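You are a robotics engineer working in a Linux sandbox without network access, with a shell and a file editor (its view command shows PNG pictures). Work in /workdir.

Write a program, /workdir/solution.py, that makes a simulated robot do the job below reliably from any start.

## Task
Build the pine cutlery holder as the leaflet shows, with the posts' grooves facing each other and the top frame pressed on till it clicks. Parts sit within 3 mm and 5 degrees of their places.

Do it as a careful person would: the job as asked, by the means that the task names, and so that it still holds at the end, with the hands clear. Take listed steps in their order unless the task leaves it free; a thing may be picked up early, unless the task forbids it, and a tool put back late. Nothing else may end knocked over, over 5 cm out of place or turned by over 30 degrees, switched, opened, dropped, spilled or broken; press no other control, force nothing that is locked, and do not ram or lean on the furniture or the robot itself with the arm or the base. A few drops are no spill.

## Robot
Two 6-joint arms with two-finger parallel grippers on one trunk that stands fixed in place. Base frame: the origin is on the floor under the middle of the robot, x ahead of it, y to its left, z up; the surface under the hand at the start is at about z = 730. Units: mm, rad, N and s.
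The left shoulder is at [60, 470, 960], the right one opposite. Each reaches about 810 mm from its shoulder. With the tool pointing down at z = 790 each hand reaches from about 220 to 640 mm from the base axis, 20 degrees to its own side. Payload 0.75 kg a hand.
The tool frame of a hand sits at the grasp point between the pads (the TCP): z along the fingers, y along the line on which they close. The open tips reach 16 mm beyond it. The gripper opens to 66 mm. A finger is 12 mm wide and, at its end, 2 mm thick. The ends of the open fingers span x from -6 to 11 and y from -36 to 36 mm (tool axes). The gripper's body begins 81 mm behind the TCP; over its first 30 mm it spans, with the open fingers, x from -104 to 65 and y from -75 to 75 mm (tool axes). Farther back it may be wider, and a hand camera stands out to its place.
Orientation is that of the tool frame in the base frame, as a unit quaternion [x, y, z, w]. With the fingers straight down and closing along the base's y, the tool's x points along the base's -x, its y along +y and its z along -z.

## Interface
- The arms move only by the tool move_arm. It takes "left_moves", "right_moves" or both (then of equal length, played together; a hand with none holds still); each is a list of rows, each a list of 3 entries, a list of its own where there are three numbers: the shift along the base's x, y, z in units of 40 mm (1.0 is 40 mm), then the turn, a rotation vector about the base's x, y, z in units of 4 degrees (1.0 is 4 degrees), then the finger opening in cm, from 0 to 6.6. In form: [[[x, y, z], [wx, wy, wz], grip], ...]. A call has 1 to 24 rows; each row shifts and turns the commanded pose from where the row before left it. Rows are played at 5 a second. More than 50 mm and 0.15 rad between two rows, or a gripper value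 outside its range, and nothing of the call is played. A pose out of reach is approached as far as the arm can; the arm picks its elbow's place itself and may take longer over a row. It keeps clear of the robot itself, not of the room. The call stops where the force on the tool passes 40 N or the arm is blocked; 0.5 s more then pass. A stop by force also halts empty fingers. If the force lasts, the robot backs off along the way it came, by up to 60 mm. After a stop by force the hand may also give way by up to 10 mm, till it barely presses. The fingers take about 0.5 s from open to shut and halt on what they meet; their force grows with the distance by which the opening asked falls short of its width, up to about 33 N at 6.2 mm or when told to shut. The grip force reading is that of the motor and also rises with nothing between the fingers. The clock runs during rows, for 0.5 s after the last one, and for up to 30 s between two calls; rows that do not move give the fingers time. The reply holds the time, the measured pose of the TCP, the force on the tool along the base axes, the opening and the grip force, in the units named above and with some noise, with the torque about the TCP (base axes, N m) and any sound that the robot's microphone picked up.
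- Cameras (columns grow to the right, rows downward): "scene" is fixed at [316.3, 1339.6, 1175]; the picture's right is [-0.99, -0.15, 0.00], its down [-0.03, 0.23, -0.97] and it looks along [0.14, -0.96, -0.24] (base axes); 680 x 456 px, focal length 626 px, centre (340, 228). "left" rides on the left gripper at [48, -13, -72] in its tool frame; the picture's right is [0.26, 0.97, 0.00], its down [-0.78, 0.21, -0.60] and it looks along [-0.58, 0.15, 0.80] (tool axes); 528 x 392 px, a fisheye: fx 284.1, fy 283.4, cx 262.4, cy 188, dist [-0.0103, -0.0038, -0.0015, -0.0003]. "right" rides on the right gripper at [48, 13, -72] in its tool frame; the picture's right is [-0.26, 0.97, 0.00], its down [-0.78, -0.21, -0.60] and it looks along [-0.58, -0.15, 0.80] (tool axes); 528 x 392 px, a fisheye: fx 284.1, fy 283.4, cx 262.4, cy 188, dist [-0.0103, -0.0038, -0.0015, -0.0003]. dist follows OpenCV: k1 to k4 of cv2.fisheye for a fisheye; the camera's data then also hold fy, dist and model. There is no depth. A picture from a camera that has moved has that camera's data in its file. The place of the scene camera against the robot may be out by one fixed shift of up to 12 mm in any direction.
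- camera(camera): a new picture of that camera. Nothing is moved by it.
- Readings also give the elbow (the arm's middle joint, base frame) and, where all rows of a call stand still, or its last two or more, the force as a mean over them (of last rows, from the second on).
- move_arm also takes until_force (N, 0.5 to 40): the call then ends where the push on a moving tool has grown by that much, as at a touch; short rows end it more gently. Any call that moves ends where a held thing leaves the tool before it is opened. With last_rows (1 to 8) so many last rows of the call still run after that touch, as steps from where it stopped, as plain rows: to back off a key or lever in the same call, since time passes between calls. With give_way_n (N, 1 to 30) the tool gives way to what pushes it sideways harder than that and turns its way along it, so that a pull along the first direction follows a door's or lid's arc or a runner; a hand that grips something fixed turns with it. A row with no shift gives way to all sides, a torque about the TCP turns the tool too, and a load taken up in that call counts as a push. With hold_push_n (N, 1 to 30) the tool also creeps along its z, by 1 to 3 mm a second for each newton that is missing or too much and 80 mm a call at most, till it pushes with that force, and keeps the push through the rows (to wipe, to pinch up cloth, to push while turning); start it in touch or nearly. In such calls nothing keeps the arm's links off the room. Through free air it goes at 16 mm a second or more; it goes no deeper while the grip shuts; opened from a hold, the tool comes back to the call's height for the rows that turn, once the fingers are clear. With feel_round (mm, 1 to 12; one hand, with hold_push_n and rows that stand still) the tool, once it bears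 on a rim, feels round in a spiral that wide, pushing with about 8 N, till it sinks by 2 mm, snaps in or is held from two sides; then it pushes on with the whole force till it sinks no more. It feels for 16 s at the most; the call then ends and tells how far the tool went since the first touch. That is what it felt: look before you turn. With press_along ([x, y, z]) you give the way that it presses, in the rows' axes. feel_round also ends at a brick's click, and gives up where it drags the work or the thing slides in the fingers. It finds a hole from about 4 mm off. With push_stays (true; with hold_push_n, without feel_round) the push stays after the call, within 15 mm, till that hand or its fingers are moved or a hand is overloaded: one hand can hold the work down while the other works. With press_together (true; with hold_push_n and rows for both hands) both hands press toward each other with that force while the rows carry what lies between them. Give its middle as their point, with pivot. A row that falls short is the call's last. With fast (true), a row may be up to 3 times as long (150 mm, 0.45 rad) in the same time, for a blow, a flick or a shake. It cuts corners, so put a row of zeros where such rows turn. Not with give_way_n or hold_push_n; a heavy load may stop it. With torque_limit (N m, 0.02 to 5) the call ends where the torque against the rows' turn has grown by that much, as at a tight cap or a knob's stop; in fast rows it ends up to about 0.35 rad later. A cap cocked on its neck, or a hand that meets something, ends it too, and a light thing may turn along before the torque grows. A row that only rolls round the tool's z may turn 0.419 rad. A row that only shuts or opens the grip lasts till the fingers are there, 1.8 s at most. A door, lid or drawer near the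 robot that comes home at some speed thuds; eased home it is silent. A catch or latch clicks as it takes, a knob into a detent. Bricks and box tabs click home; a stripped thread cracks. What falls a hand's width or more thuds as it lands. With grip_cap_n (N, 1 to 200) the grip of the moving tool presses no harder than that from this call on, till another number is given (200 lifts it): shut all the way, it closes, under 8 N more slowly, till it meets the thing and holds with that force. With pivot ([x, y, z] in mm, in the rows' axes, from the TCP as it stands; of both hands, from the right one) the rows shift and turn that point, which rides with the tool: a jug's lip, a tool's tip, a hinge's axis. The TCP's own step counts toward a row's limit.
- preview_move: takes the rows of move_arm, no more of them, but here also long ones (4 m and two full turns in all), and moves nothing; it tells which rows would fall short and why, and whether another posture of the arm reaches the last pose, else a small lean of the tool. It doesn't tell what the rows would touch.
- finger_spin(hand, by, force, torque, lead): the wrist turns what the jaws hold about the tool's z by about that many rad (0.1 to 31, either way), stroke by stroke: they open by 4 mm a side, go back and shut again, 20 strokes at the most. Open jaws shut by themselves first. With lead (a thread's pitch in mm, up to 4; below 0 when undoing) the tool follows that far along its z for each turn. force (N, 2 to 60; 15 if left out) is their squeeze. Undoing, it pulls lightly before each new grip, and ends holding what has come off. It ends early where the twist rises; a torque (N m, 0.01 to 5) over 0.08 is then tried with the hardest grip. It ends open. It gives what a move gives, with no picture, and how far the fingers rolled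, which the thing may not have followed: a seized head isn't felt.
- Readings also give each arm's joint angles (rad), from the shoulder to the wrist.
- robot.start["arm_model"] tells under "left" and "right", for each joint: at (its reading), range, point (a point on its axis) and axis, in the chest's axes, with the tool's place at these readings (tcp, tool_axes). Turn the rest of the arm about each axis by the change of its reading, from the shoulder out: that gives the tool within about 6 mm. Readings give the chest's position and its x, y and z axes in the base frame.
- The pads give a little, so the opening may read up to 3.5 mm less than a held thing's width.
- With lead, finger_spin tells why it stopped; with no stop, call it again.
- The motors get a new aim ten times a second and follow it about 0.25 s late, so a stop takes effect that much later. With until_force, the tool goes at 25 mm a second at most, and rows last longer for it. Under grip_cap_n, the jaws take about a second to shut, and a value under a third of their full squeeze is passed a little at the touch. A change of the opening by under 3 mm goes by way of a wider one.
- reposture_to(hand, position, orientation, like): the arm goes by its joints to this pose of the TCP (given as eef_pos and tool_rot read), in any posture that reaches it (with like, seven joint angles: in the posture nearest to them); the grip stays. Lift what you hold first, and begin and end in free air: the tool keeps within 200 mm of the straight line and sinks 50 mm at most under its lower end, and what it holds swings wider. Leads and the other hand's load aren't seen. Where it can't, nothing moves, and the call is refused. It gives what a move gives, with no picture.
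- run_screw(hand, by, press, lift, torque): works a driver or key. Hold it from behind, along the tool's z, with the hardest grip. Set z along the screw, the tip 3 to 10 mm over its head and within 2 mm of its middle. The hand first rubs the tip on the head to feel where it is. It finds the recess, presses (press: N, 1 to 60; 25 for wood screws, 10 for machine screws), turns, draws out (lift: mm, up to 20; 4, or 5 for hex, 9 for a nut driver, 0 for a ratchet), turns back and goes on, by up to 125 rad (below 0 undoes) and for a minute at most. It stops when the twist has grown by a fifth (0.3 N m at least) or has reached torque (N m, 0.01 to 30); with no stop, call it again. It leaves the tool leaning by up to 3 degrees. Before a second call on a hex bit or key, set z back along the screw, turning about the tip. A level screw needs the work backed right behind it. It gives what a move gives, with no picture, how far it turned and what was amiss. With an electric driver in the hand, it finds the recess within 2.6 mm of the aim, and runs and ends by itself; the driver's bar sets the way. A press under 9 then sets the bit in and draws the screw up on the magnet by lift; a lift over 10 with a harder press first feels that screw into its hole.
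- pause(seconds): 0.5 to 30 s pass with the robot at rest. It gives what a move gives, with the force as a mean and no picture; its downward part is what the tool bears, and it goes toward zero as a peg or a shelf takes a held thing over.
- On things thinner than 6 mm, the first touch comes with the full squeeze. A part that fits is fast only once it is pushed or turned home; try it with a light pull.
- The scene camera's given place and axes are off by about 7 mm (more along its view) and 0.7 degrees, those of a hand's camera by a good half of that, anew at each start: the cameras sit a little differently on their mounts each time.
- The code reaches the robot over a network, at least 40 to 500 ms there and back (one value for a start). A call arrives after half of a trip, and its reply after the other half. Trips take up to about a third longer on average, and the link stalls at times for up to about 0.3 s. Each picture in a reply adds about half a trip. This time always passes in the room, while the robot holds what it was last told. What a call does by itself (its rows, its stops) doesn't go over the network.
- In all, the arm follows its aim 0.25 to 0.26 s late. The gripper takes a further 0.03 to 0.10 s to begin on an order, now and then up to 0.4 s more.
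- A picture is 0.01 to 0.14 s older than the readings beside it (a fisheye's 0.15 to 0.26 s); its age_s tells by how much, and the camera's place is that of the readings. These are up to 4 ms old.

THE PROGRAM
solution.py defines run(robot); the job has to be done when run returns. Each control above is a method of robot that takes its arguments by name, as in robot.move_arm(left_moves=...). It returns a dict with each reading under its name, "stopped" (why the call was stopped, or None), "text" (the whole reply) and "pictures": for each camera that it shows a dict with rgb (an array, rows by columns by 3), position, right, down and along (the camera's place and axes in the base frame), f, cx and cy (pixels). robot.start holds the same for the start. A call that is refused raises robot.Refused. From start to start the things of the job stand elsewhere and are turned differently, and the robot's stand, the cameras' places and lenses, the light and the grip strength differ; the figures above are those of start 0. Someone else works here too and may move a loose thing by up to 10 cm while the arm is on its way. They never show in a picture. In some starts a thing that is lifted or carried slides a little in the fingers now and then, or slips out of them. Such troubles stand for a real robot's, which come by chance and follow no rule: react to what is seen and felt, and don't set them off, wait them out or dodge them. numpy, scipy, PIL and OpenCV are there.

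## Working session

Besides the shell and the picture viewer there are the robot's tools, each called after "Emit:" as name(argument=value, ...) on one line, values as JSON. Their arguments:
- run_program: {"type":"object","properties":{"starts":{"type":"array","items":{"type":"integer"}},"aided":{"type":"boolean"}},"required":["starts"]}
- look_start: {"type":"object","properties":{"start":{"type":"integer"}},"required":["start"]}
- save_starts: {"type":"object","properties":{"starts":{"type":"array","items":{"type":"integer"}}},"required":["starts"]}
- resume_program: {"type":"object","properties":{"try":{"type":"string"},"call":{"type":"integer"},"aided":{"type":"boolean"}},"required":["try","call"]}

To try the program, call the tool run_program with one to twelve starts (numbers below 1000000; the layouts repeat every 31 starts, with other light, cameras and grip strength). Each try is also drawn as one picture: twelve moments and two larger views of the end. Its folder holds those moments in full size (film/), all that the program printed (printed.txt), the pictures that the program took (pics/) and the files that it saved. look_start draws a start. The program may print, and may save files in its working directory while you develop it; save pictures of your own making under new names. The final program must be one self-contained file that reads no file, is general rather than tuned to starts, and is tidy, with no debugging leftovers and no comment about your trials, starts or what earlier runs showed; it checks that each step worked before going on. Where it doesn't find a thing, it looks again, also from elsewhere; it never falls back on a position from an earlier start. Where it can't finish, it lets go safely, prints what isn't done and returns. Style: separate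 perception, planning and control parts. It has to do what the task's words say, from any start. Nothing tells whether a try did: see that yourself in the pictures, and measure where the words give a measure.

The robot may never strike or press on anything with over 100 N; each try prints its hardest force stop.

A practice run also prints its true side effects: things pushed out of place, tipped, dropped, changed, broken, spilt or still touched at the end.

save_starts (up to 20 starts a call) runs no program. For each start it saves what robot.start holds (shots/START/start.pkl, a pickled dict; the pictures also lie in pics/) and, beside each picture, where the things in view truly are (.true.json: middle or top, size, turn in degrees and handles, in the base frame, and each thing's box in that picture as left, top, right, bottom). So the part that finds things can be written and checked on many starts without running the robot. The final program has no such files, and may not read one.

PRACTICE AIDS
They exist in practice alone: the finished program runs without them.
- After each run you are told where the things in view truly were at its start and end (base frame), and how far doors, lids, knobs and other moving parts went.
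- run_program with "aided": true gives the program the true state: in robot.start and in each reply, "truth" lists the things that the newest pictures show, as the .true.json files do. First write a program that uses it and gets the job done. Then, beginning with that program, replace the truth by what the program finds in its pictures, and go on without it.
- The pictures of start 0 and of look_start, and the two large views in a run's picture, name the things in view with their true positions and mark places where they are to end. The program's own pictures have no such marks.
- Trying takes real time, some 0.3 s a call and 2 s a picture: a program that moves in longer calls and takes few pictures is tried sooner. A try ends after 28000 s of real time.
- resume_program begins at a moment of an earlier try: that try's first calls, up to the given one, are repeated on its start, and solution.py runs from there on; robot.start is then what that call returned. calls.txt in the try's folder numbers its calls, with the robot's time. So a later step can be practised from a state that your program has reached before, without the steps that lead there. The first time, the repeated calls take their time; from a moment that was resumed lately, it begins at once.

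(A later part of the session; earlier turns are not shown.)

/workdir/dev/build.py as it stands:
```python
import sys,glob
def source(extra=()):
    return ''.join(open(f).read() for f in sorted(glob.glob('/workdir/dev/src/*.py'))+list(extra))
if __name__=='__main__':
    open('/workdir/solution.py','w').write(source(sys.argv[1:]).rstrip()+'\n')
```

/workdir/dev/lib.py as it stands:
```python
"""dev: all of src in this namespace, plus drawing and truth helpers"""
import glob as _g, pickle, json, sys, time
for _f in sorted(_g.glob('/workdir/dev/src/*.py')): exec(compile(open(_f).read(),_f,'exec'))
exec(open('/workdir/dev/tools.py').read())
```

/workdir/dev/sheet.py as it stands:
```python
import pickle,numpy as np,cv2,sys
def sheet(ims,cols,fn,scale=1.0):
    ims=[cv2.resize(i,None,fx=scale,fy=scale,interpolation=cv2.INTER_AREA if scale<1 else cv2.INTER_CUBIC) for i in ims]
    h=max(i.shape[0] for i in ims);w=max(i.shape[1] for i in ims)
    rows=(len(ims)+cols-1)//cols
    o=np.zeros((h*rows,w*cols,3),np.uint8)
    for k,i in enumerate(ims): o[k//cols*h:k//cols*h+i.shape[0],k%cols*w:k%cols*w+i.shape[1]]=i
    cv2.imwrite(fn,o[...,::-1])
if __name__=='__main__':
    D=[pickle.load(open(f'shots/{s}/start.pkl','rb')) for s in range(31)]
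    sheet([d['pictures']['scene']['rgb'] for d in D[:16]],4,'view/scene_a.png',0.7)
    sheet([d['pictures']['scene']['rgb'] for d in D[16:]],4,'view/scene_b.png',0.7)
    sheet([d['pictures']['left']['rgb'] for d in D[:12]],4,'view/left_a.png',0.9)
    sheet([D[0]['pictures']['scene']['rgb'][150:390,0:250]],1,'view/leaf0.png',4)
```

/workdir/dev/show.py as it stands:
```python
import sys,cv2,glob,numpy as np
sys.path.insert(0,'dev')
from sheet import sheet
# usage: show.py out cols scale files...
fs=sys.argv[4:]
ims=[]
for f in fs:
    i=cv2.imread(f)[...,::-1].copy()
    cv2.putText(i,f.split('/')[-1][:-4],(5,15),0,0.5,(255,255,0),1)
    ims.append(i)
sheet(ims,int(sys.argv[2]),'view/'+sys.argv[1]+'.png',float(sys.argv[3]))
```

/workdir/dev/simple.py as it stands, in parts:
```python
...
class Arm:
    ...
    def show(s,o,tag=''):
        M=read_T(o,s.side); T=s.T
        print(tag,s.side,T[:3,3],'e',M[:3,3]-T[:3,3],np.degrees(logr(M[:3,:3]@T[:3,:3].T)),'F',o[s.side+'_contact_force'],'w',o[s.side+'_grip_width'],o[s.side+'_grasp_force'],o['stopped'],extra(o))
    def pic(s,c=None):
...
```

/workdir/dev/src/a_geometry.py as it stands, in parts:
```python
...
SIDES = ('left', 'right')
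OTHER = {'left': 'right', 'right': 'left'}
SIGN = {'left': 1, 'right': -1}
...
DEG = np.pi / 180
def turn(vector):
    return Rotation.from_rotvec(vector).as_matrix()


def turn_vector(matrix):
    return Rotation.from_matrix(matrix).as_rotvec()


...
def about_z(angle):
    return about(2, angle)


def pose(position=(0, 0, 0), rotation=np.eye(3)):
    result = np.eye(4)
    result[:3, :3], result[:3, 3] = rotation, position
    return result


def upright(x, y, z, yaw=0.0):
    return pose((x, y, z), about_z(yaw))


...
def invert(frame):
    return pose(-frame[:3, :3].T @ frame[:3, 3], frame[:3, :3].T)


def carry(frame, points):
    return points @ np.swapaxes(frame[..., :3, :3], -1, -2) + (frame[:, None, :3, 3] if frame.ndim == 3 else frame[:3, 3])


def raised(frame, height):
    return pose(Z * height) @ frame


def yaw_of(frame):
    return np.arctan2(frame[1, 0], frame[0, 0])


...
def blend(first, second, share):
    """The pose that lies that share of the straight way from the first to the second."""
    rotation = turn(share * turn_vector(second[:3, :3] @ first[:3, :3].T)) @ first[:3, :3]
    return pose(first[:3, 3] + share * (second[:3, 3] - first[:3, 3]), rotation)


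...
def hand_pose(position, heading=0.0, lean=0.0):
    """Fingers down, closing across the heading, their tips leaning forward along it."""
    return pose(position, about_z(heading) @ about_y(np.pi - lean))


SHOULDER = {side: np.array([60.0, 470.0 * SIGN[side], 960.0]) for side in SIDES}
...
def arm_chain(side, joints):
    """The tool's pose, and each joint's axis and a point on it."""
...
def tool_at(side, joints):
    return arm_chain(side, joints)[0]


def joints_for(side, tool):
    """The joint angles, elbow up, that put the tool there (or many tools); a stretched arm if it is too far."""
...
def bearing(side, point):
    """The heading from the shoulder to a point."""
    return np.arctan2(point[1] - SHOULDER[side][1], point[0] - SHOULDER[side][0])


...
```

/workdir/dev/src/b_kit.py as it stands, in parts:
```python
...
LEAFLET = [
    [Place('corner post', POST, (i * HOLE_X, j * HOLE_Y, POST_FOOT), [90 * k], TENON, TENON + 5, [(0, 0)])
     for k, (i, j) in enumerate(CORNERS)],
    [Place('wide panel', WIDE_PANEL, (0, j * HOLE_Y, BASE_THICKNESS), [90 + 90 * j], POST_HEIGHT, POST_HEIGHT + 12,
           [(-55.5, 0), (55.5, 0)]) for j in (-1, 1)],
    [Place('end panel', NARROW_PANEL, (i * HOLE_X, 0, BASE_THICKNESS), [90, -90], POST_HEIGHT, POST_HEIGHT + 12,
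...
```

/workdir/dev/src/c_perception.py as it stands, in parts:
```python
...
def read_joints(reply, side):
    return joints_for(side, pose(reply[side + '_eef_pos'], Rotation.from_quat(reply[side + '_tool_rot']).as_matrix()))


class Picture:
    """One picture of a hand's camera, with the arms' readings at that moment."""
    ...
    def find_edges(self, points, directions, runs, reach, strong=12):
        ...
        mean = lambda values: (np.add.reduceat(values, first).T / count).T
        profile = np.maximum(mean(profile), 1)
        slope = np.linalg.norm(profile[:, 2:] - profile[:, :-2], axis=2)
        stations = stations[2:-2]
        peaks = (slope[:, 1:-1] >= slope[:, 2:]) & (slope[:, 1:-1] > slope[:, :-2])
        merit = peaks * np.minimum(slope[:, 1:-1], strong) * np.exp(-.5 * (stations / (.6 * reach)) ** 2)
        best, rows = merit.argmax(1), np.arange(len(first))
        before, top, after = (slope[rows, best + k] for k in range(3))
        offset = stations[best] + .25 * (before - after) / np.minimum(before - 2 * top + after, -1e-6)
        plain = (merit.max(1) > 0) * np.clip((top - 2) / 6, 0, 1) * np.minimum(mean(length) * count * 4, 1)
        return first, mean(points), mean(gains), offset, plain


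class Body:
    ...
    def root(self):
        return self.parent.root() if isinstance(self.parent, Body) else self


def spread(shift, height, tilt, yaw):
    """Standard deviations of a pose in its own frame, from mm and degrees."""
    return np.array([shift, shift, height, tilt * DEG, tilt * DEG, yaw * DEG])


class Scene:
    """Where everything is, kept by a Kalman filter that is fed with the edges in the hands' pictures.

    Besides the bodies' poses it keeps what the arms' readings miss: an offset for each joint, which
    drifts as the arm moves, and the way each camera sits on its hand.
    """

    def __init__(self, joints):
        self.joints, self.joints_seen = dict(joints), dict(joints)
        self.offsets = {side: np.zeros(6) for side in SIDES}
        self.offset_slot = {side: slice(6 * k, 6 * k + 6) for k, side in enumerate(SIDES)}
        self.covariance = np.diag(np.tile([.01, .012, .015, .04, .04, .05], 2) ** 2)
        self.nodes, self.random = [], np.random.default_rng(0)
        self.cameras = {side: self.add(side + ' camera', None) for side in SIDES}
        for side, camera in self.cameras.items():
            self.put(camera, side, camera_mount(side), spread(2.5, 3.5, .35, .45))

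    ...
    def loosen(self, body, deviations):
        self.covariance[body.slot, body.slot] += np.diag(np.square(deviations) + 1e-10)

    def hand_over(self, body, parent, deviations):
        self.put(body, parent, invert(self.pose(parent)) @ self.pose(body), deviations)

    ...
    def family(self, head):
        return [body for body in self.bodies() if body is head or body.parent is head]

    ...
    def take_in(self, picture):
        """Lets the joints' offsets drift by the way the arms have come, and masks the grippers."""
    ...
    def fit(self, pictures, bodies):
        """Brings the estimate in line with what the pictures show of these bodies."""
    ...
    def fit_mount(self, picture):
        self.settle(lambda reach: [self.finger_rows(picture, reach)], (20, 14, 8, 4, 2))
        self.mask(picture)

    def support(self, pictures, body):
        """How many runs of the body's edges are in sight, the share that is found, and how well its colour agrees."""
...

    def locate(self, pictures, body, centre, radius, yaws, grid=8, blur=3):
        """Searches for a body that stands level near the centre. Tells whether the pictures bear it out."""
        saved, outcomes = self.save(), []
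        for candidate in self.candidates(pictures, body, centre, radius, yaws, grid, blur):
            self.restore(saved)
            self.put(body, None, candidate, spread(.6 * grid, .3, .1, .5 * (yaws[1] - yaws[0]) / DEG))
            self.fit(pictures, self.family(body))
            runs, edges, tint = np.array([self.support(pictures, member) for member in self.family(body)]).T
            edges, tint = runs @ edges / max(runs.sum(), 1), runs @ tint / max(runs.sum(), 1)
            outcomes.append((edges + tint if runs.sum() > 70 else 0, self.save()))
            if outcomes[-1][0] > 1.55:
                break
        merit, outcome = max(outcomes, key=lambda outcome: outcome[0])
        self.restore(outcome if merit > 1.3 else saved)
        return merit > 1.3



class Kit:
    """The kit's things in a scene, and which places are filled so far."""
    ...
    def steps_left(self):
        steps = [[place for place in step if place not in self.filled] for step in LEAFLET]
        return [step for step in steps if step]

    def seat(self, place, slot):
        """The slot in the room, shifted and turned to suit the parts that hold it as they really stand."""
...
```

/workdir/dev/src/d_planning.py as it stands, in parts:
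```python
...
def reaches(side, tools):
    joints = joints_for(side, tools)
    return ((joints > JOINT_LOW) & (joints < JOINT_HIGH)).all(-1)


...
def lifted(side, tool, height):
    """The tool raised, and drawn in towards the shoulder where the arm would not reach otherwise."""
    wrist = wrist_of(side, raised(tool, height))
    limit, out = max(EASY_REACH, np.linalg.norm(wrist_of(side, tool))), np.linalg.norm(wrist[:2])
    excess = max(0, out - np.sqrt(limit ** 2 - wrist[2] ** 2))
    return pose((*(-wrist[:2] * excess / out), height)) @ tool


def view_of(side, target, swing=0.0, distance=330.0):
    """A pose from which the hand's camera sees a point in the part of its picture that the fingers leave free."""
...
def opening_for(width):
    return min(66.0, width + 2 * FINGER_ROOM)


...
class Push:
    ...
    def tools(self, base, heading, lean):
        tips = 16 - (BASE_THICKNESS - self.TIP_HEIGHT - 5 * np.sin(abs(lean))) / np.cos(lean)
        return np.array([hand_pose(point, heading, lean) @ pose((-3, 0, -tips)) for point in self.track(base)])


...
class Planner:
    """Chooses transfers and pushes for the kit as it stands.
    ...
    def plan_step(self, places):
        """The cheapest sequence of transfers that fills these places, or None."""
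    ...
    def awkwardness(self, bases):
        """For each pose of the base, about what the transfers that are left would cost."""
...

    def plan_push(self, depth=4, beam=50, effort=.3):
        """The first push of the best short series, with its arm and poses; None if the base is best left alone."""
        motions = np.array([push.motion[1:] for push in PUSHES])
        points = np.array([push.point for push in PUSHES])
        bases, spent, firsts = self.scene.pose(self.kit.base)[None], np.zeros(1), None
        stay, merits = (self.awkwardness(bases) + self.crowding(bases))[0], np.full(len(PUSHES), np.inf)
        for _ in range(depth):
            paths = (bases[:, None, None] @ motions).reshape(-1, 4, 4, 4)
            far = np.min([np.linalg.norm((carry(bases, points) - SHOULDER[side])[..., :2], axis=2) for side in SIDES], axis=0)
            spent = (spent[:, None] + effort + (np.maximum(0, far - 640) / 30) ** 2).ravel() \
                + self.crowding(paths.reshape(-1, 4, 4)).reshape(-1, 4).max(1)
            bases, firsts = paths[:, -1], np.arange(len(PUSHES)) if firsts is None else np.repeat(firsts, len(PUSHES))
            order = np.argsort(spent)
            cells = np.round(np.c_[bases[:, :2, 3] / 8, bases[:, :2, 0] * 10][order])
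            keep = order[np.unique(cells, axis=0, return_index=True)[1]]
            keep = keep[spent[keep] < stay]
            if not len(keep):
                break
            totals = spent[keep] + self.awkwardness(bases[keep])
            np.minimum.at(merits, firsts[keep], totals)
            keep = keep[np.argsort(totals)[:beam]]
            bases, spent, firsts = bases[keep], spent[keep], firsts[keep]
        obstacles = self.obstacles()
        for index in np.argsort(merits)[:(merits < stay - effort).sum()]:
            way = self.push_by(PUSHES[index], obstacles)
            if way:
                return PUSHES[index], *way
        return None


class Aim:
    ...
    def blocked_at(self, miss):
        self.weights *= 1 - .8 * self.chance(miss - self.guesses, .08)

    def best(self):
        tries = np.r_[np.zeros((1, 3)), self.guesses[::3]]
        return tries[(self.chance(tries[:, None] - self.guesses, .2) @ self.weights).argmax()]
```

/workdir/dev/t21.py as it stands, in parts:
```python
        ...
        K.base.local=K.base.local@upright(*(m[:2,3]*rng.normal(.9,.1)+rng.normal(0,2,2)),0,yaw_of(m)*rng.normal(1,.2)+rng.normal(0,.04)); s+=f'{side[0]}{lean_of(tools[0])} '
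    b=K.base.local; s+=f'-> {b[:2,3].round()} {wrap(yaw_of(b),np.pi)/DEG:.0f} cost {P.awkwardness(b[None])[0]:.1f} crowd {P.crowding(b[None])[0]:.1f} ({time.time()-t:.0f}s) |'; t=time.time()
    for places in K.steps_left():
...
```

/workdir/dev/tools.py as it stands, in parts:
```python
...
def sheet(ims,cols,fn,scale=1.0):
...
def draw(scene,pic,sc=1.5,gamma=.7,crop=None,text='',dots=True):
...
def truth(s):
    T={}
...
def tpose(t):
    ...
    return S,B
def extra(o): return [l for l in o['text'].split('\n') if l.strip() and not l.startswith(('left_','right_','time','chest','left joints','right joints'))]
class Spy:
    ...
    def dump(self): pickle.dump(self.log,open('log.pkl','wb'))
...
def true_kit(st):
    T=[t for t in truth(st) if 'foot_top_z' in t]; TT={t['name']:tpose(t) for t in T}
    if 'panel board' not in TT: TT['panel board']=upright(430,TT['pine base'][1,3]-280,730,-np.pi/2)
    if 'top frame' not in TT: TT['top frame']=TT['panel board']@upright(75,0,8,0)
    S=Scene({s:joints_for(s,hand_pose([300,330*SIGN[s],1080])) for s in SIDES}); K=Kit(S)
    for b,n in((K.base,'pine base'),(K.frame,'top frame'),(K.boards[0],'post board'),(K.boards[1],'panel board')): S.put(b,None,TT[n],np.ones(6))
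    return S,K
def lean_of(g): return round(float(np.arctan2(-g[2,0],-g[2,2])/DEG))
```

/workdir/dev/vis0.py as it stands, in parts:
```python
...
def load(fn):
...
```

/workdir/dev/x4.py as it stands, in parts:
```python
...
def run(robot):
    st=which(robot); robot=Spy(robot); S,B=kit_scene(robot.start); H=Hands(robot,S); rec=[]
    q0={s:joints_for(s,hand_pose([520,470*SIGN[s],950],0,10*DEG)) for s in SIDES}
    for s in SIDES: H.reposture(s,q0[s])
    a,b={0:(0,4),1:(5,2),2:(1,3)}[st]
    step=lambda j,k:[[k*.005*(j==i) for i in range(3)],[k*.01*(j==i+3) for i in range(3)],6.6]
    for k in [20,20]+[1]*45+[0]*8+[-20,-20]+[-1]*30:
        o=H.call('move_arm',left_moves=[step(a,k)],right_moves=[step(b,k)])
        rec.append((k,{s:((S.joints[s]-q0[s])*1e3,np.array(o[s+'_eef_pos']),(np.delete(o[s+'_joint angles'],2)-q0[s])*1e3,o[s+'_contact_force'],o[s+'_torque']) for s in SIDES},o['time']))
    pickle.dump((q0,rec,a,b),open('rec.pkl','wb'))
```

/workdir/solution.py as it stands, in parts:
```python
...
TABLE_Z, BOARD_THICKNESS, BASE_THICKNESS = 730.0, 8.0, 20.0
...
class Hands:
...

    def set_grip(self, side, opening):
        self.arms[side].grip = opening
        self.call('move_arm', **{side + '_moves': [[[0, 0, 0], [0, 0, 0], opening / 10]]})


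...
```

```bash
cd /workdir && python - <<'E'
import sys; sys.path.insert(0,'dev')
from lib import *
for st in range(31):
    T=[t for t in truth(st) if 'foot_top_z' in t]; names=[t['name'] for t in T]
    miss=[n for n in('post board','panel board','pine base','top frame') if n not in names]
    if miss: print(st,miss,[(t['name'],t['centre'][:2],t['yaw']) for t in T])
    else:
        TT={t['name']:tpose(t) for t in T}; s=''
        for t in sorted([t for t in T if t['name'] in('corner post','wide panel')],key=lambda t:-t['centre'][1]):
            L=invert(TT['post board'])@tpose(t); s+=f"{L[0,3]:.0f}/{yaw_of(L)/DEG:.0f} " if t['name']=='corner post' else ''
        L=invert(TT['panel board'])@TT['top frame']
        print(st,s,'frame',L[:2,3].round(),round(yaw_of(L)/DEG),end=' ;; ')
E
```

```text
0 -100/90 -34/0 32/-90 98/90  frame [ 69. -95.] -21 ;; 1 -99/90 -33/0 33/-90 99/90  frame [ 48. -85.] -1 ;; 2 -100/90 -34/-0 32/-90 98/90  frame [154.  31.] 157 ;; 3 -100/90 -34/-0 31/-90 97/90  frame [ 85. 104.] -153 ;; 4 -99/90 -33/0 33/-90 100/90  frame [134.  65.] -77 ;; 5 -101/90 -34/0 32/-90 98/90  frame [ 97. -39.] -164 ;; 6 -101/90 -35/0 31/-90 98/90  frame [108. -48.] -47 ;; 7 -100/90 -34/-0 32/-90 98/90  frame [ 46. 118.] -62 ;; 8 -100/90 -33/-0 33/-90 99/90  frame [41. 76.] 107 ;; 9 -100/90 -34/0 32/-90 98/90  frame [49. 73.] -93 ;; 10 -100/90 -34/-0 32/-90 98/90  frame [ 71. 108.] -107 ;; 11 -101/90 -35/0 31/-90 97/90  frame [63. 62.] -18 ;; 12 -101/90 -35/-0 31/-90 97/90  frame [108.  42.] 156 ;; 13 -100/90 -34/0 32/-90 98/90  frame [110. -58.] 13 ;; 14 -101/90 -35/0 31/-90 98/90  frame [ 87. -52.] -80 ;; 15 -100/90 -34/0 32/-90 98/90  frame [80. 84.] 29 ;; 16 -100/90 -34/0 32/-90 98/90  frame [106.  25.] 134 ;; 17 ['panel board'] [('pine base', [562.0, 65.0],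 37.0), ('corner post', [435.0, 430.0], 4.0), ('corner post', [440.0, 364.0], -86.0), ('corner post', [445.0, 298.0], -176.0), ('corner post', [450.0, 232.0], 4.0), ('wide panel', [524.0, 336.0], 94.0), ('wide panel', [609.0, 342.0], 94.0), ('narrow panel', [420.0, -115.0], -90.0), ('narrow panel', [505.0, -115.0], -90.0), ('narrow panel', [590.0, -115.0], -90.0), ('top frame', [572.0, -254.0], -54.0), ('post board', [527.0, 336.0], -86.0)]
18 -101/90 -34/0 32/-90 98/90  frame [ 52. -54.] 65 ;; 19 -100/90 -34/0 32/-90 97/90  frame [ 57. -61.] 96 ;; 20 -100/90 -34/-0 32/-90 98/90  frame [ 95. -30.] -103 ;; 21 -100/90 -34/0 32/-90 98/90  frame [ 96. -47.] -106 ;; 22 ['post board'] [('pine base', [347.0, -68.0], 23.0), ('corner post', [254.0, 280.0], 5.0), ('corner post', [261.0, 215.0], -85.0), ('corner post', [267.0, 149.0], -175.0), ('corner post', [273.0, 83.0], 5.0), ('wide panel', [346.0, 188.0], 95.0), ('wide panel', [431.0, 196.0], 95.0), ('narrow panel', [274.0, -282.0], -89.0), ('narrow panel', [359.0, -280.0], -89.0), ('narrow panel', [444.0, -277.0], -89.0), ('top frame', [360.0, -491.0], -156.0), ('panel board', [361.0, -355.0], -89.0), ('cup', [614.0, -217.0], -86.0), ('saucer', [613.0, -200.0], -90.0)]
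23 -100/90 -34/-0 32/-90 98/90  frame [ 54. 113.] -133 ;; 24 -100/90 -34/0 32/-90 98/90  frame [ 34. -51.] -79 ;; 25 -100/90 -34/0 33/-90 99/90  frame [ 94. -59.] -123 ;; 26 -100/90 -34/0 33/-90 99/90  frame [ 43. -46.] -109 ;; 27 -100/90 -34/0 32/-90 98/90  frame [96. 33.] -139 ;; 28 -100/90 -34/0 32/-90 98/90  frame [109. -61.] -140 ;; 29 -100/90 -34/0 33/-90 99/90  frame [ 61. 110.] -128 ;; 30 -101/90 -34/0 31/-90 97/90  frame [ 48. 116.] 104 ;; 
```

```bash
cd /workdir && python - <<'E'
import sys; sys.path.insert(0,'dev')
from lib import *
for st in range(31):
    for t in truth(st):
        if t['name']=='top frame': print(st,t['foot_top_z'],t['tilt'],t['centre'][:2],end=' ;; ')
s=open('dev/tools.py').read()
s=s.replace("""    if 'panel board' not in TT: TT['panel board']=upright(430,TT['pine base'][1,3]-280,730,-np.pi/2)
    if 'top frame' not in TT: TT['top frame']=TT['panel board']@upright(75,0,8,0)
""","""    if 'panel board' not in TT: TT['panel board']=upright(505,-190,730,-np.pi/2)
    if 'post board' not in TT: TT['post board']=upright(348,188,730,-85*DEG)
""")
open('dev/tools.py','w').write(s)
E
echo; python dev/t21.py 0 17 $(seq 22 30); python dev/show.py a 2 1 shots/2/pics/000_scene.png shots/4/pics/000_scene.png
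```

```text
0 [738.0, 766.0] 0 [369.0, -272.0] ;; 1 [738.0, 766.0] 0 [360.0, -480.0] ;; 2 [730.0, 773.0] 5 [436.0, -494.0] ;; 3 [738.0, 766.0] 0 [446.0, -329.0] ;; 4 [738.0, 766.0] 0 [353.0, -370.0] ;; 5 [738.0, 766.0] 0 [416.0, -437.0] ;; 6 [738.0, 766.0] 0 [411.0, -493.0] ;; 7 [738.0, 766.0] 0 [519.0, -358.0] ;; 8 [738.0, 766.0] 0 [581.0, -331.0] ;; 9 [738.0, 766.0] 0 [428.0, -389.0] ;; 10 [738.0, 766.0] 0 [418.0, -400.0] ;; 11 [738.0, 766.0] 0 [359.0, -309.0] ;; 12 [738.0, 766.0] 0 [416.0, -304.0] ;; 13 [738.0, 766.0] 0 [382.0, -487.0] ;; 14 [738.0, 766.0] 0 [418.0, -268.0] ;; 15 [738.0, 766.0] 0 [438.0, -407.0] ;; 16 [738.0, 766.0] 0 [470.0, -507.0] ;; 17 [738.0, 766.0] 0 [572.0, -254.0] ;; 18 [738.0, 766.0] 0 [310.0, -302.0] ;; 19 [738.0, 766.0] 0 [444.0, -247.0] ;; 20 [738.0, 766.0] 0 [275.0, -299.0] ;; 21 [738.0, 766.0] 0 [455.0, -453.0] ;; 22 [738.0, 766.0] 0 [360.0, -491.0] ;; 23 [738.0, 766.0] 0 [473.0, -391.0] ;; 24 [738.0, 766.0] 0 [452.0, -303.0] ;; 25 [738.0, 766.0] 0 [354.0, -370.0] ;; 26 [738.0, 766.0] 0 [309.0, -283.0] ;; 27 [738.0, 766.0] 0 [461.0, -495.0] ;; 28 [738.0, 766.0] 0 [300.0, -510.0] ;; 29 [738.0, 766.0] 0 [462.0, -369.0] ;; 30 [738.0, 766.0] 0 [536.0, -384.0] ;; 
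17 194.3 l40 l30 l20 l30 l0 -> [462.  53.] -34 cost 9.8 crowd 0.3 (4s) | l25,l20,l0,l0 l5,l5 r30,r30 r30 r25 (0.1s)
22  23.1 r0 r0 -> [300. -43.] -10 cost 1.0 crowd 0.0 (2s) | l5,l5,l0,r10 l-10,l0 r0,r0 r0 r0 (0.1s)
23  42.4 r0 l20 -> [328.  -2.] 4 cost 1.1 crowd 0.0 (2s) | l15,l0,l0,l0 l-5,l0 r10,r0 r0 r0 (0.1s)
24 151.5 r10 l40 l30 r0 l20 r0 l20 r0 l40 r0 r40 r40 -> [557. -60.] -13 cost 106.4 crowd 0.0 (15s) | NONE NONE NONE r30 r30 (0.1s)
25  26.7 r0 l20 l10 -> [376.  18.] -38 cost 2.0 crowd 0.0 (3s) | l15,l10,l0,l0 l0,l0 r15,r10 r10 r10 (0.1s)
26  10.1 l20 l10 -> [292.  -1.] -90 cost 1.1 crowd 0.0 (2s) | l10,l5,l0,l0 l0,l0 r15,r0 r0 r0 (0.1s)
27  41.3 r10 r10 r0 r0 -> [ 344. -102.] -63 cost 2.7 crowd 0.0 (4s) | l5,l5,r20,r5 l20,l20 r0,r0 r0 r0 (0.1s)
28  12.1 r0 r0 -> [285. -92.] 78 cost 2.1 crowd 0.0 (2s) | l5,l0,r20,r5 l20,l5 r0,r0 r0 r-5 (0.1s)
29   5.6 r10 -> [292. -24.] -83 cost 0.8 crowd 0.0 (1s) | l15,l10,l0,l0 l0,l0 r5,r0 r0 r0 (0.1s)
30  10.5 r10 r0 -> [364. -16.] -10 cost 2.4 crowd 0.0 (2s) | l10,l5,r20,l0 l15,l0 r10,r0 r5 r0 (0.1s)
```

View /workdir/view/a.png

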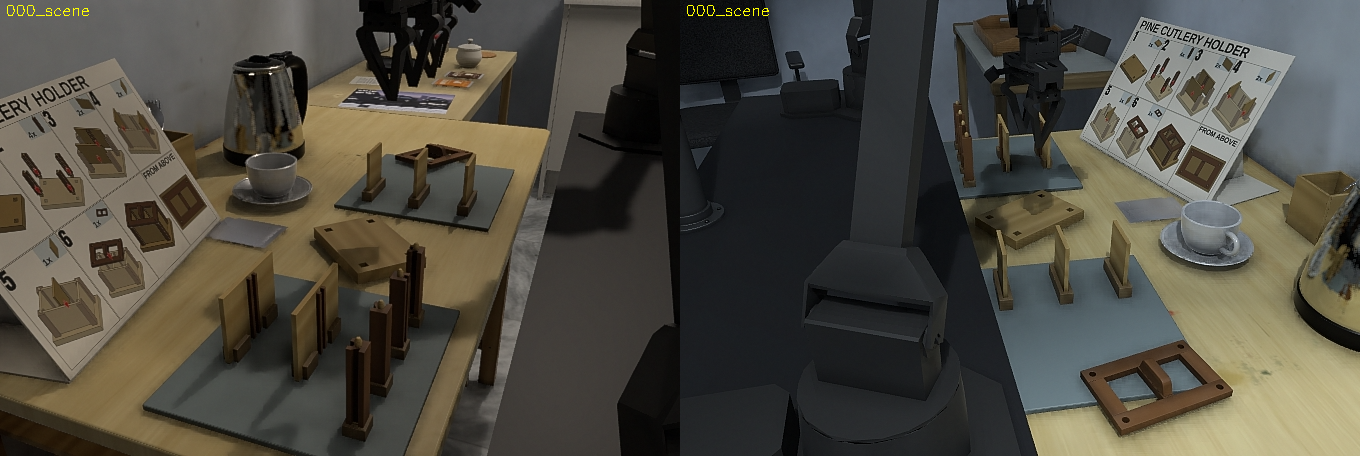

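```bash
cd /workdir && cat > dev/src/e_control.py <<'E'
# ======================================================================================
# Control
# ======================================================================================

STIFFNESS = np.array([60, 240, 220, 45, 70, 12]) * 1e3      # N mm for each rad that a joint is pushed aside
FRICTION = np.array([4, 11, 7, 2, 1.5, 3.5]) * 1e-3         # rad by which a joint trails its aim
LEVERS = np.array([500, 500, 400, 280, 280, 230])           # about how many mm the hand moves for each rad
SLACK = 13.0                                                # mm of command that friction swallows between down and up
NO_FORCE = np.zeros(3)


class Trouble(Exception):
    """A step went wrong in a way that may be put right by trying anew."""


def sag(side, joints):
    """How far the arm's weight turns each joint from its aim."""
    tool, axes, _ = arm_chain(side, joints)
    hand = axes @ np.cross(tool[:3, 2], -Z)
    fore, upper = np.sin(joints[1] + joints[2]), np.sin(joints[1] + .197)
    return 1e-3 * np.array([0, 17 * upper + 10 * fore, 8 * fore + 4 * hand[2], 6 * hand[3], 8 * hand[4], 0])


def command_for(side, joints, way=0.0, force=NO_FORCE):
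    """The command that holds the soft joints at these readings, as they move that way and the fingertips push."""
    tool, axes, points = arm_chain(side, joints)
    give = np.cross(axes, carry(tool, 16 * Z) - points) @ force / STIFFNESS
    return tool_at(side, joints + FRICTION * way - sag(side, joints) + give)


class Hands:
    """Moves the arms by poses as they truly are, and takes their pictures.

    The robot takes steps of its command and never tells the command itself, so that is kept here and
    set right by where the arms come to rest.
    """

    def __init__(self, robot, scene):
        self.robot, self.scene, self.reply = robot, scene, robot.start
        self.command = {side: command_for(side, scene.joints[side]) for side in SIDES}
        self.grip, self.white = dict.fromkeys(SIDES, 66.0), dict.fromkeys(SIDES)
        self.clicks = 0

    def call(self, name, **arguments):
        self.reply = getattr(self.robot, name)(**arguments)
        self.scene.joints = {side: read_joints(self.reply, side) for side in SIDES}
        self.clicks += self.reply['text'].count('click')

    def picture(self, side):
        picture = Picture(self.robot.camera(camera=side)['pictures'][side], self.reply, side, self.white[side])
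        self.white[side] = picture.white
        self.scene.take_in(picture)
        return picture

    def width(self, side):
        return self.reply[side + '_grip_width']

    def readings_for(self, side, tool):
        return joints_for(side, tool) - self.scene.offsets[side]

    # ---- rows

    def rows_to(self, side, target):
        """The rows of move_arm that take the command to a pose."""
        command = self.command[side]
        shift, spin = target[:3, 3] - command[:3, 3], turn_vector(target[:3, :3] @ command[:3, :3].T)
        count = int(1 + max(np.linalg.norm(shift) / 48, np.linalg.norm(spin) / .145))
        shift, spin = np.round(shift / count / 40, 3), np.round(spin / count / (4 * DEG), 3)
        self.command[side] = pose(command[:3, 3] + 40 * count * shift, turn(4 * DEG * count * spin) @ command[:3, :3])
        return [[shift.tolist(), spin.tolist(), self.grip[side] / 10]] * count

    def play(self, side, *legs):
        """Plays lists of commands, in as few calls as will not break a list in two."""
        batches = [[]]
        for leg in legs:
            rows = [row for target in leg for row in self.rows_to(side, target)]
            if batches[-1] and len(batches[-1]) + len(rows) > 24:
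                batches.append([])
            batches[-1] += rows
        for rows in [batch[start:start + 24] for batch in batches for start in range(0, len(batch), 24)]:
            self.call('move_arm', **{side + '_moves': rows})
            if self.reply['stopped'] or 'out of reach' in self.reply['text']:
                self.command[side] = tool_at(side, self.scene.joints[side])
                raise Trouble(f"the {side} arm's move ended early: {self.reply['stopped'] or 'out of reach'}")

    def set_grip(self, side, opening):
        self.grip[side] = opening
        self.play(side, [self.command[side]])

    # ---- moves through the air

    def reposture(self, side, tool):
        """A move by the robot's own planner, after which the command is known for certain."""
        joints = self.readings_for(side, tool)
        command = command_for(side, joints)
        self.call('reposture_to', hand=side, position=command[:3, 3].tolist(), like=np.insert(joints, 2, 0).tolist(),
                  orientation=Rotation.from_matrix(command[:3, :3]).as_quat().tolist())
        self.command[side] = command

    def paced(self, side, tools, speed):
        """Readings along a way through the poses that starts and ends softly, by about so many mm a row."""
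        joints = np.array([self.readings_for(side, tool) for tool in tools])
        marks = np.r_[0, np.cumsum(np.abs(np.diff(joints, axis=0) * LEVERS).max(1) + 1e-6)]
        stations = (1 - np.cos(np.linspace(0, np.pi, int(2.9 + marks[-1] / speed))[1:])) / 2 * marks[-1]
        return np.array([np.interp(stations, marks, column) for column in joints.T]).T

    def follow(self, side, *legs, force=NO_FORCE, learn=.7):
        """Takes the joints along lists of readings, leading each in the way that it has to go."""
        commands, last, way = [], self.scene.joints[side], np.zeros(6)
        for leg in legs:
            commands.append([])
            for joints in leg:
                moving = np.abs(joints - last) * LEVERS > .6
                way, last = np.where(moving, np.sign(joints - last), way), np.where(moving, joints, last)
                commands[-1].append(command_for(side, joints, way, force))
        commands[-1] += 2 * commands[-1][-1:] + [command_for(side, joints, .3 * way, force)]
        self.play(side, *commands)
        missed = learn * np.abs(way) * (self.scene.joints[side] - joints)
        self.command[side] = self.command[side] @ invert(tool_at(side, joints)) @ tool_at(side, joints + missed)

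    def glide(self, side, tool, speed=15.0, **options):
        start = self.scene.pose(side)
        self.follow(side, self.paced(side, [blend(start, tool, share) for share in np.linspace(0, 1, 6)], speed), **options)

    def travel(self, side, tool, hang=25.0):
        """Up, across and down, with what hangs so far below the TCP passing over all that stands on the table."""
        up, down = ([lifted(side, end, height) for height in np.linspace(0, max(0, TRAVEL_Z + hang - end[2, 3]), 6)]
                    for end in (self.scene.pose(side), tool))
        legs = [leg for leg in (up, [up[-1], down[-1]], down[::-1]) if leg[0] is up[-1] or leg[0][2, 3] != leg[-1][2, 3]]
        self.follow(side, *[self.paced(side, leg, 28) for leg in legs])

    # ---- moves in touch

    def run_up(self, side):
        """The side from which a dab comes in."""
        return about_z(bearing(side, self.command[side][:3, 3])) @ (-5, -6.5, 0)

    def dab_command(self, side, tool):
        """The command with which a dab should end at this pose."""
        joints = self.readings_for(side, tool)
        before = self.readings_for(side, pose(self.run_up(side) + 8 * Z) @ tool)
        return command_for(side, joints, np.clip((joints - before) / FRICTION, -1, 1))

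    def dab(self, side, target, lift):
        """Goes up, swings out and in again, and comes straight down to a command.

        Friction then acts alike each time, so that the miss of one dab corrects the next.
        """
        top = raised(target, lift + SLACK)
        up = raised(self.command[side], top[2, 3] - self.command[side][2, 3])
        spin = turn_vector(top[:3, :3] @ up[:3, :3].T)
        aside = pose(top[:3, 3] + self.run_up(side), turn(-1.2 * DEG * (np.abs(spin) > .05 * DEG)) @ top[:3, :3])
        self.play(side, [up, up, aside, aside, top, top]
                  + [blend(top, target, share) for share in np.linspace(0, 1, int(2 + (lift + SLACK) / 6))[1:]])

    def shift_height(self, side, change, speed=4.0):
        """Moves the command straight up or down."""
        heights = np.linspace(0, change, int(2 + abs(change) / speed))[1:]
        self.play(side, [raised(self.command[side], height) for height in heights])


E
cat > dev/src/f_job.py <<'E'
# ======================================================================================
# The job
# ======================================================================================

PARKED = {side: hand_pose((250, 470 * SIGN[side], 1080)) for side in SIDES}
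OUTLOOKS = [(300, 330), (220, 200), (380, 200), (220, 440), (380, 440)]
ALL_ROUND, HALF_ROUND = np.arange(0, 360, 10) * DEG, np.arange(0, 180, 10) * DEG


class Job:
    def __init__(self, robot):
        self.scene = Scene({side: read_joints(robot.start, side) for side in SIDES})
        self.hands, self.kit = Hands(robot, self.scene), Kit(self.scene)
        self.planner, self.out = None, set(SIDES)

    # ---- looking

    def look(self, side, *heads):
        """Takes a picture and fits these things to it, with all that stands on them."""
        picture = self.hands.picture(side)
        self.scene.fit([picture], [body for head in heads for body in self.scene.family(head)])
        return picture

    def shows(self, picture, body):
        runs, edges, tint = self.scene.support([picture], body)
        return runs > 12 and edges > .45 and edges + tint > 1.15

    def use(self, side):
        """Gets the other arm out of this one's way."""
        if OTHER[side] in self.out:
            self.hands.travel(OTHER[side], PARKED[OTHER[side]])
        self.out = {side}

    def nearer_side(self, point):
        return min(SIDES, key=lambda side: np.linalg.norm(point - SHOULDER[side]))

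    def view(self, side, point, swing=0.0, distance=330.0):
        self.use(side)
        self.hands.travel(side, view_of(side, point, swing, distance))
        self.hands.set_grip(side, 66)
        return self.look(side, *self.kit.boards)

    def search(self, body, centre, radius, yaws, side=None, tilt=.1):
        """Finds a loose thing near a point, looking from several sides if need be."""
        first = side or self.nearer_side(centre)
        self.scene.forget(body)
        for side, swing, distance in ((first, 0, 330), (first, 35, 380), (first, -35, 380), (OTHER[first], 0, 380)):
            if self.scene.locate([self.view(side, centre, swing * DEG, distance)], body, centre, radius, yaws, tilt=tilt):
                return
        raise Trouble(f'the {body.name} was not found')

    def survey(self):
        for side in SIDES:
            self.hands.reposture(side, hand_pose((OUTLOOKS[0][0], OUTLOOKS[0][1] * SIGN[side], 1080)))
        for side, board in zip(SIDES, self.kit.boards):
            for k, (x, y) in enumerate(OUTLOOKS):
                if k:
                    self.use(side)
                    self.hands.travel(side, hand_pose((x, y * SIGN[side], 1080)))
                picture = self.hands.picture(side)
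                self.scene.fit_mount(picture)
                middle = np.array([x + 120, (y - 50) * SIGN[side], TABLE_Z])
                if self.scene.locate([picture], board, middle, 180, ALL_ROUND, grid=20, blur=6):
                    break
            else:
                raise Trouble(f'the {board.name} was not found')
        self.search(self.kit.base, np.mean([self.scene.pose(board)[:3, 3] for board in self.kit.boards], axis=0) + 20 * X, 130, HALF_ROUND)
        self.search(self.kit.frame, carry(self.scene.pose(self.kit.boards[1]), np.array([80, 20, BOARD_THICKNESS])), 120, HALF_ROUND, tilt=2.5)
        self.planner = Planner(self.kit)

    # ---- bringing the base within reach

    def bring_base(self):
        base, hands = self.kit.base, self.hands
        for _ in range(12):
            plan = self.planner.plan_push()
            if not plan:
                return
            push, side, tools = plan
            self.use(side)
            hands.set_grip(side, 0)
            hands.travel(side, raised(tools[0], 30))
            hands.glide(side, tools[0], 8)
            way = tools[-1][:3, 3] - tools[0][:3, 3]
            hands.follow(side, hands.paced(side, tools, 6), force=way / np.linalg.norm(way), learn=0)
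            hands.glide(side, pose(-8 * way / np.linalg.norm(way) + 4 * Z) @ self.scene.pose(side), learn=0)
            expected = self.scene.pose(base) @ push.motion[-1]
            self.search(base, expected[:3, 3], 48, yaw_of(expected) + np.arange(-40, 41, 10) * DEG, side)

    # ---- taking a part to its place

    def pick(self, transfer):
        side, part, hands, scene = transfer.side, transfer.part, self.hands, self.scene
        grasp = lambda: scene.pose(part) @ transfer.grasp
        self.use(side)
        hands.grip[side] = opening_for(transfer.width)
        hands.travel(side, lifted(side, grasp(), 60))
        if not self.shows(self.look(side, part.root()), part):
            raise Trouble(f'the {transfer.place.name} is not where it was')
        for attempt in range(4):
            hands.glide(side, grasp(), 9)
            self.look(side, part.root())
            if np.abs(offset(grasp(), scene.pose(side)) / (2.5, 1.2, 3, DEG, 2 * DEG, DEG)).max() < 1:
                break
        hands.set_grip(side, 0)
        if not -3.8 < hands.width(side) - transfer.width < 1.5:
            raise Trouble(f'the fingers shut to {hands.width(side)} mm on the {transfer.place.name}')
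        scene.hand_over(part, side, spread(1.2, .7, 1.5, 1.5))
        hands.glide(side, raised(scene.pose(side), GRASPS[part.shape].lift_out), 5, learn=0)
        self.look(side, part)

    def miss(self, transfer):
        """The part's shift and turn from its seat."""
        return offset(self.kit.seat(transfer.place, transfer.slot), self.scene.pose(transfer.part))

    def tool_for(self, transfer, height, aim=(0, 0, 0)):
        """The tool's pose that has the held part so high above its seat, off by x, y and yaw."""
        return self.kit.seat(transfer.place, transfer.slot) @ upright(aim[0], aim[1], height, aim[2]) @ invert(transfer.part.local)

    def watch(self, transfer, give=1.0):
        """Looks at the held part and the holder, which may have given way since the last look."""
        self.scene.loosen(transfer.part, give * spread(.2, .2, .3, .15))
        self.scene.loosen(self.kit.base, give * spread(.4, 0, 0, .3))
        for part in self.kit.filled.values():
            self.scene.loosen(part, spread(.1, .02, .08, .15))
        picture = self.look(transfer.side, self.kit.base, transfer.part)
        for body in (self.kit.base, transfer.part):
            if not self.shows(picture, body):
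                raise Trouble(f'the {body.name} is not where it should be')

    def carry_over(self, transfer):
        side, place = transfer.side, transfer.place
        hang = self.scene.pose(side)[2, 3] - self.scene.pose(transfer.part)[2, 3]
        self.hands.travel(side, lifted(side, self.tool_for(transfer, place.hover), 18), hang)
        self.watch(transfer, give=4)
        self.hands.glide(side, self.tool_for(transfer, place.hover), 6)
        self.watch(transfer)

    def corrected(self, transfer, command, aim, gain):
        """A dab's command, changed by what the part missed its aim by. Turns too small for the arm are left out."""
        side, miss = transfer.side, self.miss(transfer)
        now, wanted = self.scene.pose(side), self.tool_for(transfer, miss[2], aim)
        spin = turn_vector(wanted[:3, :3] @ now[:3, :3].T)
        spin *= gain * (np.abs(spin) > (.8 * DEG, .8 * DEG, .3 / max(np.abs(transfer.place.mates).max(), 15)))
        foot, goal = (carry(tool, transfer.part.local[:3, 3]) for tool in (now, wanted))
        shift = gain * (goal - foot) - np.cross(spin, foot - now[:3, 3])
        return pose(command[:3, 3] + shift * (1, 1, 0), turn(spin) @ command[:3, :3])

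    def enter(self, transfer):
        """Dabs the part gently on the mouth of its fit, correcting each time, till it goes in."""
        side, place, hands, aim = transfer.side, transfer.place, self.hands, Aim(transfer.place)
        command = hands.dab_command(side, self.tool_for(transfer, place.mouth + 3))
        hands.dab(side, command, place.hover - place.mouth - 3)
        self.watch(transfer)
        command = raised(command, -min(self.miss(transfer)[2] - place.mouth, 6) - 4.5)
        for attempt in range(20):
            command = self.corrected(transfer, command, aim.best(), .7 if attempt else 1)
            hands.dab(side, command, place.hover - place.mouth + 4.5)
            self.watch(transfer)
            miss = self.miss(transfer)
            if miss[2] < place.mouth - 1:
                hands.shift_height(side, -4, 2)
                self.watch(transfer)
                if self.miss(transfer)[2] < place.mouth - 4:
                    return
            aim.blocked_at(miss[[0, 1, 5]])
        raise Trouble(f'the {place.name} did not go in')

    def push_home(self, transfer):
        side, lag, stride = transfer.side, 0.0, 12
        while lag < 4:
            height = self.miss(transfer)[2]
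            step = min(stride, height + 7 - lag)
            self.hands.shift_height(side, -step)
            lag, stride = lag + step - (height - self.miss(transfer)[2]), 26
        self.watch(transfer, give=2)
        self.hands.shift_height(side, lag + SLACK / 2, 8)

    def release(self, transfer):
        side, part = transfer.side, transfer.part
        self.hands.set_grip(side, opening_for(transfer.width))
        self.scene.hand_over(part, self.kit.base, spread(.3, 1, .5, .5))
        self.kit.filled[transfer.place] = part
        self.hands.glide(side, lifted(side, self.scene.pose(side), 55), 10, learn=0)
        self.look(side, self.kit.base)

    def fit_part(self, transfer):
        self.pick(transfer)
        self.carry_over(transfer)
        self.enter(transfer)
        self.push_home(transfer)
        self.release(transfer)

    def build(self):
        self.survey()
        self.bring_base()
        while self.kit.steps_left():
            self.fit_part(self.planner.plan_step(self.kit.steps_left()[0])[0])


def run(robot):
    Job(robot).build()
E
python - <<'E'
p='dev/src/a_geometry.py'; s=open(p).read()
s=s.replace('''def raised(''','''def offset(first, second):
    """The shift and the rotation vector that lead from one pose to another, in the axes of the first."""
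    step = invert(first) @ second
    return np.r_[step[:3, 3], turn_vector(step[:3, :3])]


def raised(''')
open(p,'w').write(s)
p='dev/src/c_perception.py'; s=open(p).read()
s=s.replace('''    def hand_over(''','''    def forget(self, body):
        body.known = False

    def hand_over(''')
s=s.replace("yaws, grid=8, blur=3):","yaws, grid=8, blur=3, tilt=.1):").replace("spread(.6 * grid, .3, .1, .5","spread(.6 * grid, .2 + tilt, tilt, .5")
s=s.replace("offset = stations[best]","shifts = stations[best]").replace("mean(gains), offset, plain","mean(gains), shifts, plain")
open(p,'w').write(s)
E
cat > dev/hook.py <<'E'
exec(open('/workdir/dev/tools.py').read())
exec(open('/workdir/dev/hooks.py').read())
E
cat > dev/hooks.py <<'E'
# dev instrumentation: logging, overlays, checkpoints
import os, traceback
def extra(o): return [l[:150] for l in o['text'].split('\n') if l.strip() and not l.startswith(('left_','right_','time','chest','left joints','right joints')) and 'stops so far' not in l]
class Dev: ims=[]; sheets=0; robot=None; job=None; quiet=open('detail.txt','w')
def log(*a): print(f"[{Dev.robot.n} t{Dev.job.hands.reply['time']:.0f}]",*a,file=Dev.quiet,flush=True)
def say(*a): log(*a); print(f"[{Dev.robot.n} t{Dev.job.hands.reply['time']:.0f}]",*a)
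def f6(v): return ' '.join(f'{x:.2f}' for x in np.r_[v[:3],v[3:]/DEG])
def flush_ims(force=False):
    if len(Dev.ims)>=12 or (force and Dev.ims): sheet(Dev.ims,4,f'ov{Dev.sheets:02d}.jpg'); Dev.sheets+=1; Dev.ims=[]
def hook(cls,name,after=None,before=None):
    f=getattr(cls,name)
    def g(self,*a,**k):
        if before: before(self,*a,**k)
        r=f(self,*a,**k)
        if after: after(self,r,*a,**k)
        return r
    setattr(cls,name,g)
def sup(S,p,b): r,e,t=S.support([p],b); return f'{b.name}:{r}/{e:.2f}/{t:.2f}'
def a_look(j,p,side,*heads):
    who=sys._getframe(2).f_code.co_name; Dev.pic=p
    Dev.ims.append(draw(j.scene,p,1,text=f'{Dev.robot.n} {who}')); flush_ims()
    if who!='watch': log('look',who,f'ov{Dev.sheets}',*[sup(j.scene,p,h) for h in heads if h.known])
hook(Job,'look',a_look)
def a_locate(S,r,ps,body,*a,**k):
    log('locate',body.name,r,*([f6(offset(pose(),S.pose(body))),sup(S,ps[0],body)] if r else [])); Dev.ims.append(draw(S,ps[0],1,text=f'{Dev.robot.n} locate {body.name} {r}')); flush_ims()
hook(Scene,'locate',a_locate)
def a_watch(j,r,t,**k):
    o=j.hands.reply
    log(' ',sys._getframe(2).f_code.co_name,'seen',f6(j.miss(t)),'| read',Dev.read,'| held',f6(offset(invert(t.grasp),t.part.local)),'| F',np.round(o[t.side+'_contact_force']),sup(j.scene,Dev.pic,t.part),sup(j.scene,Dev.pic,j.kit.base))
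hook(Job,'watch',a_watch,lambda j,t,**k:setattr(Dev,'read',' '.join(f'{x:.1f}' for x in j.miss(t)[:3])))
def a_push(P,r,**k):
    b=P.scene.pose(P.kit.base)
    say('base',b[:2,3].round(),round(yaw_of(b)/DEG),f'cost {P.awkwardness(b[None])[0]:.1f}',*(['push',r[1],lean_of(r[2][0]),'at',r[0].point[:2],'->',(b@r[0].motion[-1])[:2,3].round(),round(yaw_of(b@r[0].motion[-1])/DEG)] if r else []))
hook(Planner,'plan_push',a_push)
def b_fit(j,t): checkpoint(j); Dev.dabs=0; log('==',t.place.name,t.side,t.part.name,'lean',lean_of(t.grasp),'slot',t.slot[:2,3],f'cost {t.cost:.1f}')
def a_fit(j,r,t): say(t.place.name,t.side[0],lean_of(t.grasp),'dabs',Dev.dabs,'final',f6(offset(t.slot,t.part.local)),sup(j.scene,Dev.pic,t.part))
hook(Job,'fit_part',a_fit,b_fit)
hook(Hands,'dab',lambda *a:setattr(Dev,'dabs',Dev.dabs+1))
hook(Hands,'set_grip',lambda h,r,side,o: o==0 and log('shut',h.width(side),h.reply[side+'_grasp_force']))
PLACES=sum(LEAFLET,[])
def checkpoint(j):
    S=j.scene; nm=lambda p:p.name if isinstance(p,Body) else p
    pickle.dump(dict(nodes=[(nm(n.parent),n.local,n.known) for n in S.nodes],S={k:v for k,v in vars(S).items() if k in('joints','joints_seen','offsets','covariance')},
        H={k:v for k,v in vars(j.hands).items() if k not in('robot','scene','reply')},filled={PLACES.index(p):b.name for p,b in j.kit.filled.items()},
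        P={k:v for k,v in vars(j.planner).items() if k not in('kit','scene')},J={k:v for k,v in vars(j).items() if k not in('scene','hands','kit','planner')},time=j.hands.reply['time'],n=Dev.robot.n),open(f'cp{Dev.robot.n}.pkl','wb'))
def load_checkpoint(j,fn):
    d=pickle.load(open(fn,'rb')); S=j.scene; B={n.name:n for n in S.nodes}
    for n,(p,l,k) in zip(S.nodes,d['nodes']): n.parent,n.local,n.known=B.get(p,p),l,k
    vars(S).update(d['S']); vars(j.hands).update(d['H']); vars(j).update(d['J']); j.kit.filled={PLACES[i]:B[n] for i,n in d['filled'].items()}
    j.planner=Planner(j.kit); vars(j.planner).update(d['P']); return d
class Spy2(Spy):
    def __getattr__(self,name):
        f=getattr(self.r,name)
        def g(**a):
            o=f(**a); self.n+=1; self.log.append((name,a,{k:v for k,v in o.items() if k!='pictures'}))
            if name!='camera' and (extra(o) or o['stopped']): say('   !',o['stopped'] or '',extra(o))
            return o
        return g
def run(robot):
    Dev.robot=robot=Spy2(robot); robot.log=[]; Dev.job=j=Job(robot); t=time.time()
    try:
        if robot.start['time']>1:
            d=load_checkpoint(j,open('/workdir/dev/resume.txt').read().strip()); robot.n=d['n']; say('resumed',d['time'])
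            j.survey=j.bring_base=lambda:None
        globals().get('experiment',Job.build)(j)
    except Exception: say(traceback.format_exc()[-900:])
    finally: flush_ims(True); robot.dump(); say(f'end, real {time.time()-t:.0f}s cpu {time.process_time():.0f}s')
E
cat > dev/t22.py <<'E'
from lib import *
for st in(0,3,16,24):
    S,K=true_kit(st)
    for side in SIDES:
        for sw in(0,35,-35):
            T=view_of(side,S.pose(K.base)[:3,3],sw*DEG); print(st,side,sw,T[:3,3].round(),lean_of(T),reaches(side,T),joints_for(side,T))
print([joints_for(s,PARKED[s]) for s in SIDES])
E
python dev/t22.py; python dev/build.py dev/hook.py; python -m pyflakes solution.py 2>&1 | head
```

```text
0 left 0 [422. 151. 961.] 0 True [ 0.72  0.45  1.26  0.    1.43 -0.26]
0 left 35 [403. 109. 961.] 0 True [ 0.81  0.51  1.16 -0.    1.47  0.44]
0 left -35 [462. 175. 961.] 0 True [ 0.63  0.51  1.16  0.    1.47 -0.96]
0 right 0 [413. -16. 934.] 15 True [ 0.88  0.64  1.05  0.09  1.2  -0.34]
0 right 35 [506. -93. 901.] 35 True [ 0.51  0.76  1.04  0.63  1.22 -1.48]
0 right -35 [344.  34. 921.] 20 True [ 1.12  0.63  1.14 -0.2   1.08  0.6 ]
3 left 0 [405.  86. 961.] 0 True [ 0.84  0.59  1.03  0.    1.52 -0.26]
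3 left 35 [364.  55. 954.] 5 True [ 0.95  0.52  1.18 -0.04  1.37  0.47]
3 left -35 [450. 125. 954.] 5 True [ 0.7   0.57  1.09  0.07  1.44 -1.02]
3 right 0 [401. -51. 954.] 5 True [ 0.88  0.62  1.    0.02  1.43 -0.28]
3 right 35 [ 464. -106.  934.] 15 True [ 0.65  0.62  1.1   0.24  1.32 -1.17]
3 right -35 [349. -14. 944.] 10 True [ 1.04  0.57  1.14 -0.08  1.28  0.5 ]
16 left 0 [441.  15. 908.] 25 True [ 0.83  0.62  1.22  0.19  0.9  -0.44]
16 left 35 [372. -58. 908.] 25 True [ 1.11  0.73  1.02 -0.26  1.02  0.64]
16 left -35 [541.  66. 901.] 35 True [ 0.52  1.    0.6   0.59  1.37 -1.33]
16 right 0 [ 460. -176.  961.] 0 True [ 0.63  0.51  1.17  0.    1.46 -0.26]
16 right 35 [ 498. -204.  961.] 0 True [ 0.55  0.57  1.06  0.    1.51 -0.96]
16 right -35 [ 445. -132.  961.] 0 True [ 0.72  0.57  1.06 -0.    1.51  0.44]
24 left 0 [480.  89. 934.] 15 True [ 0.71  0.61  1.11  0.09  1.17 -0.34]
24 left 35 [421.  28. 921.] 20 True [ 0.95  0.6   1.19 -0.2   1.06  0.61]
24 left -35 [558. 167. 901.] 30 True [ 0.38  0.76  1.02  0.53  1.23 -1.4 ]
24 right 0 [ 477. -114.  934.] 15 True [ 0.68  0.54  1.23  0.09  1.12 -0.35]
24 right 35 [ 552. -180.  908.] 25 True [ 0.39  0.71  1.06  0.43  1.24 -1.33]
24 right -35 [436. -45. 934.] 15 True [ 0.89  0.63  1.08 -0.13  1.21  0.54]
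[array([-0.  , -0.56,  2.02, -0.  ,  1.68, -0.  ]), array([ 0.  , -0.56,  2.02,  0.  ,  1.68,  0.  ])]
python3.13: No module named pyflakes
```

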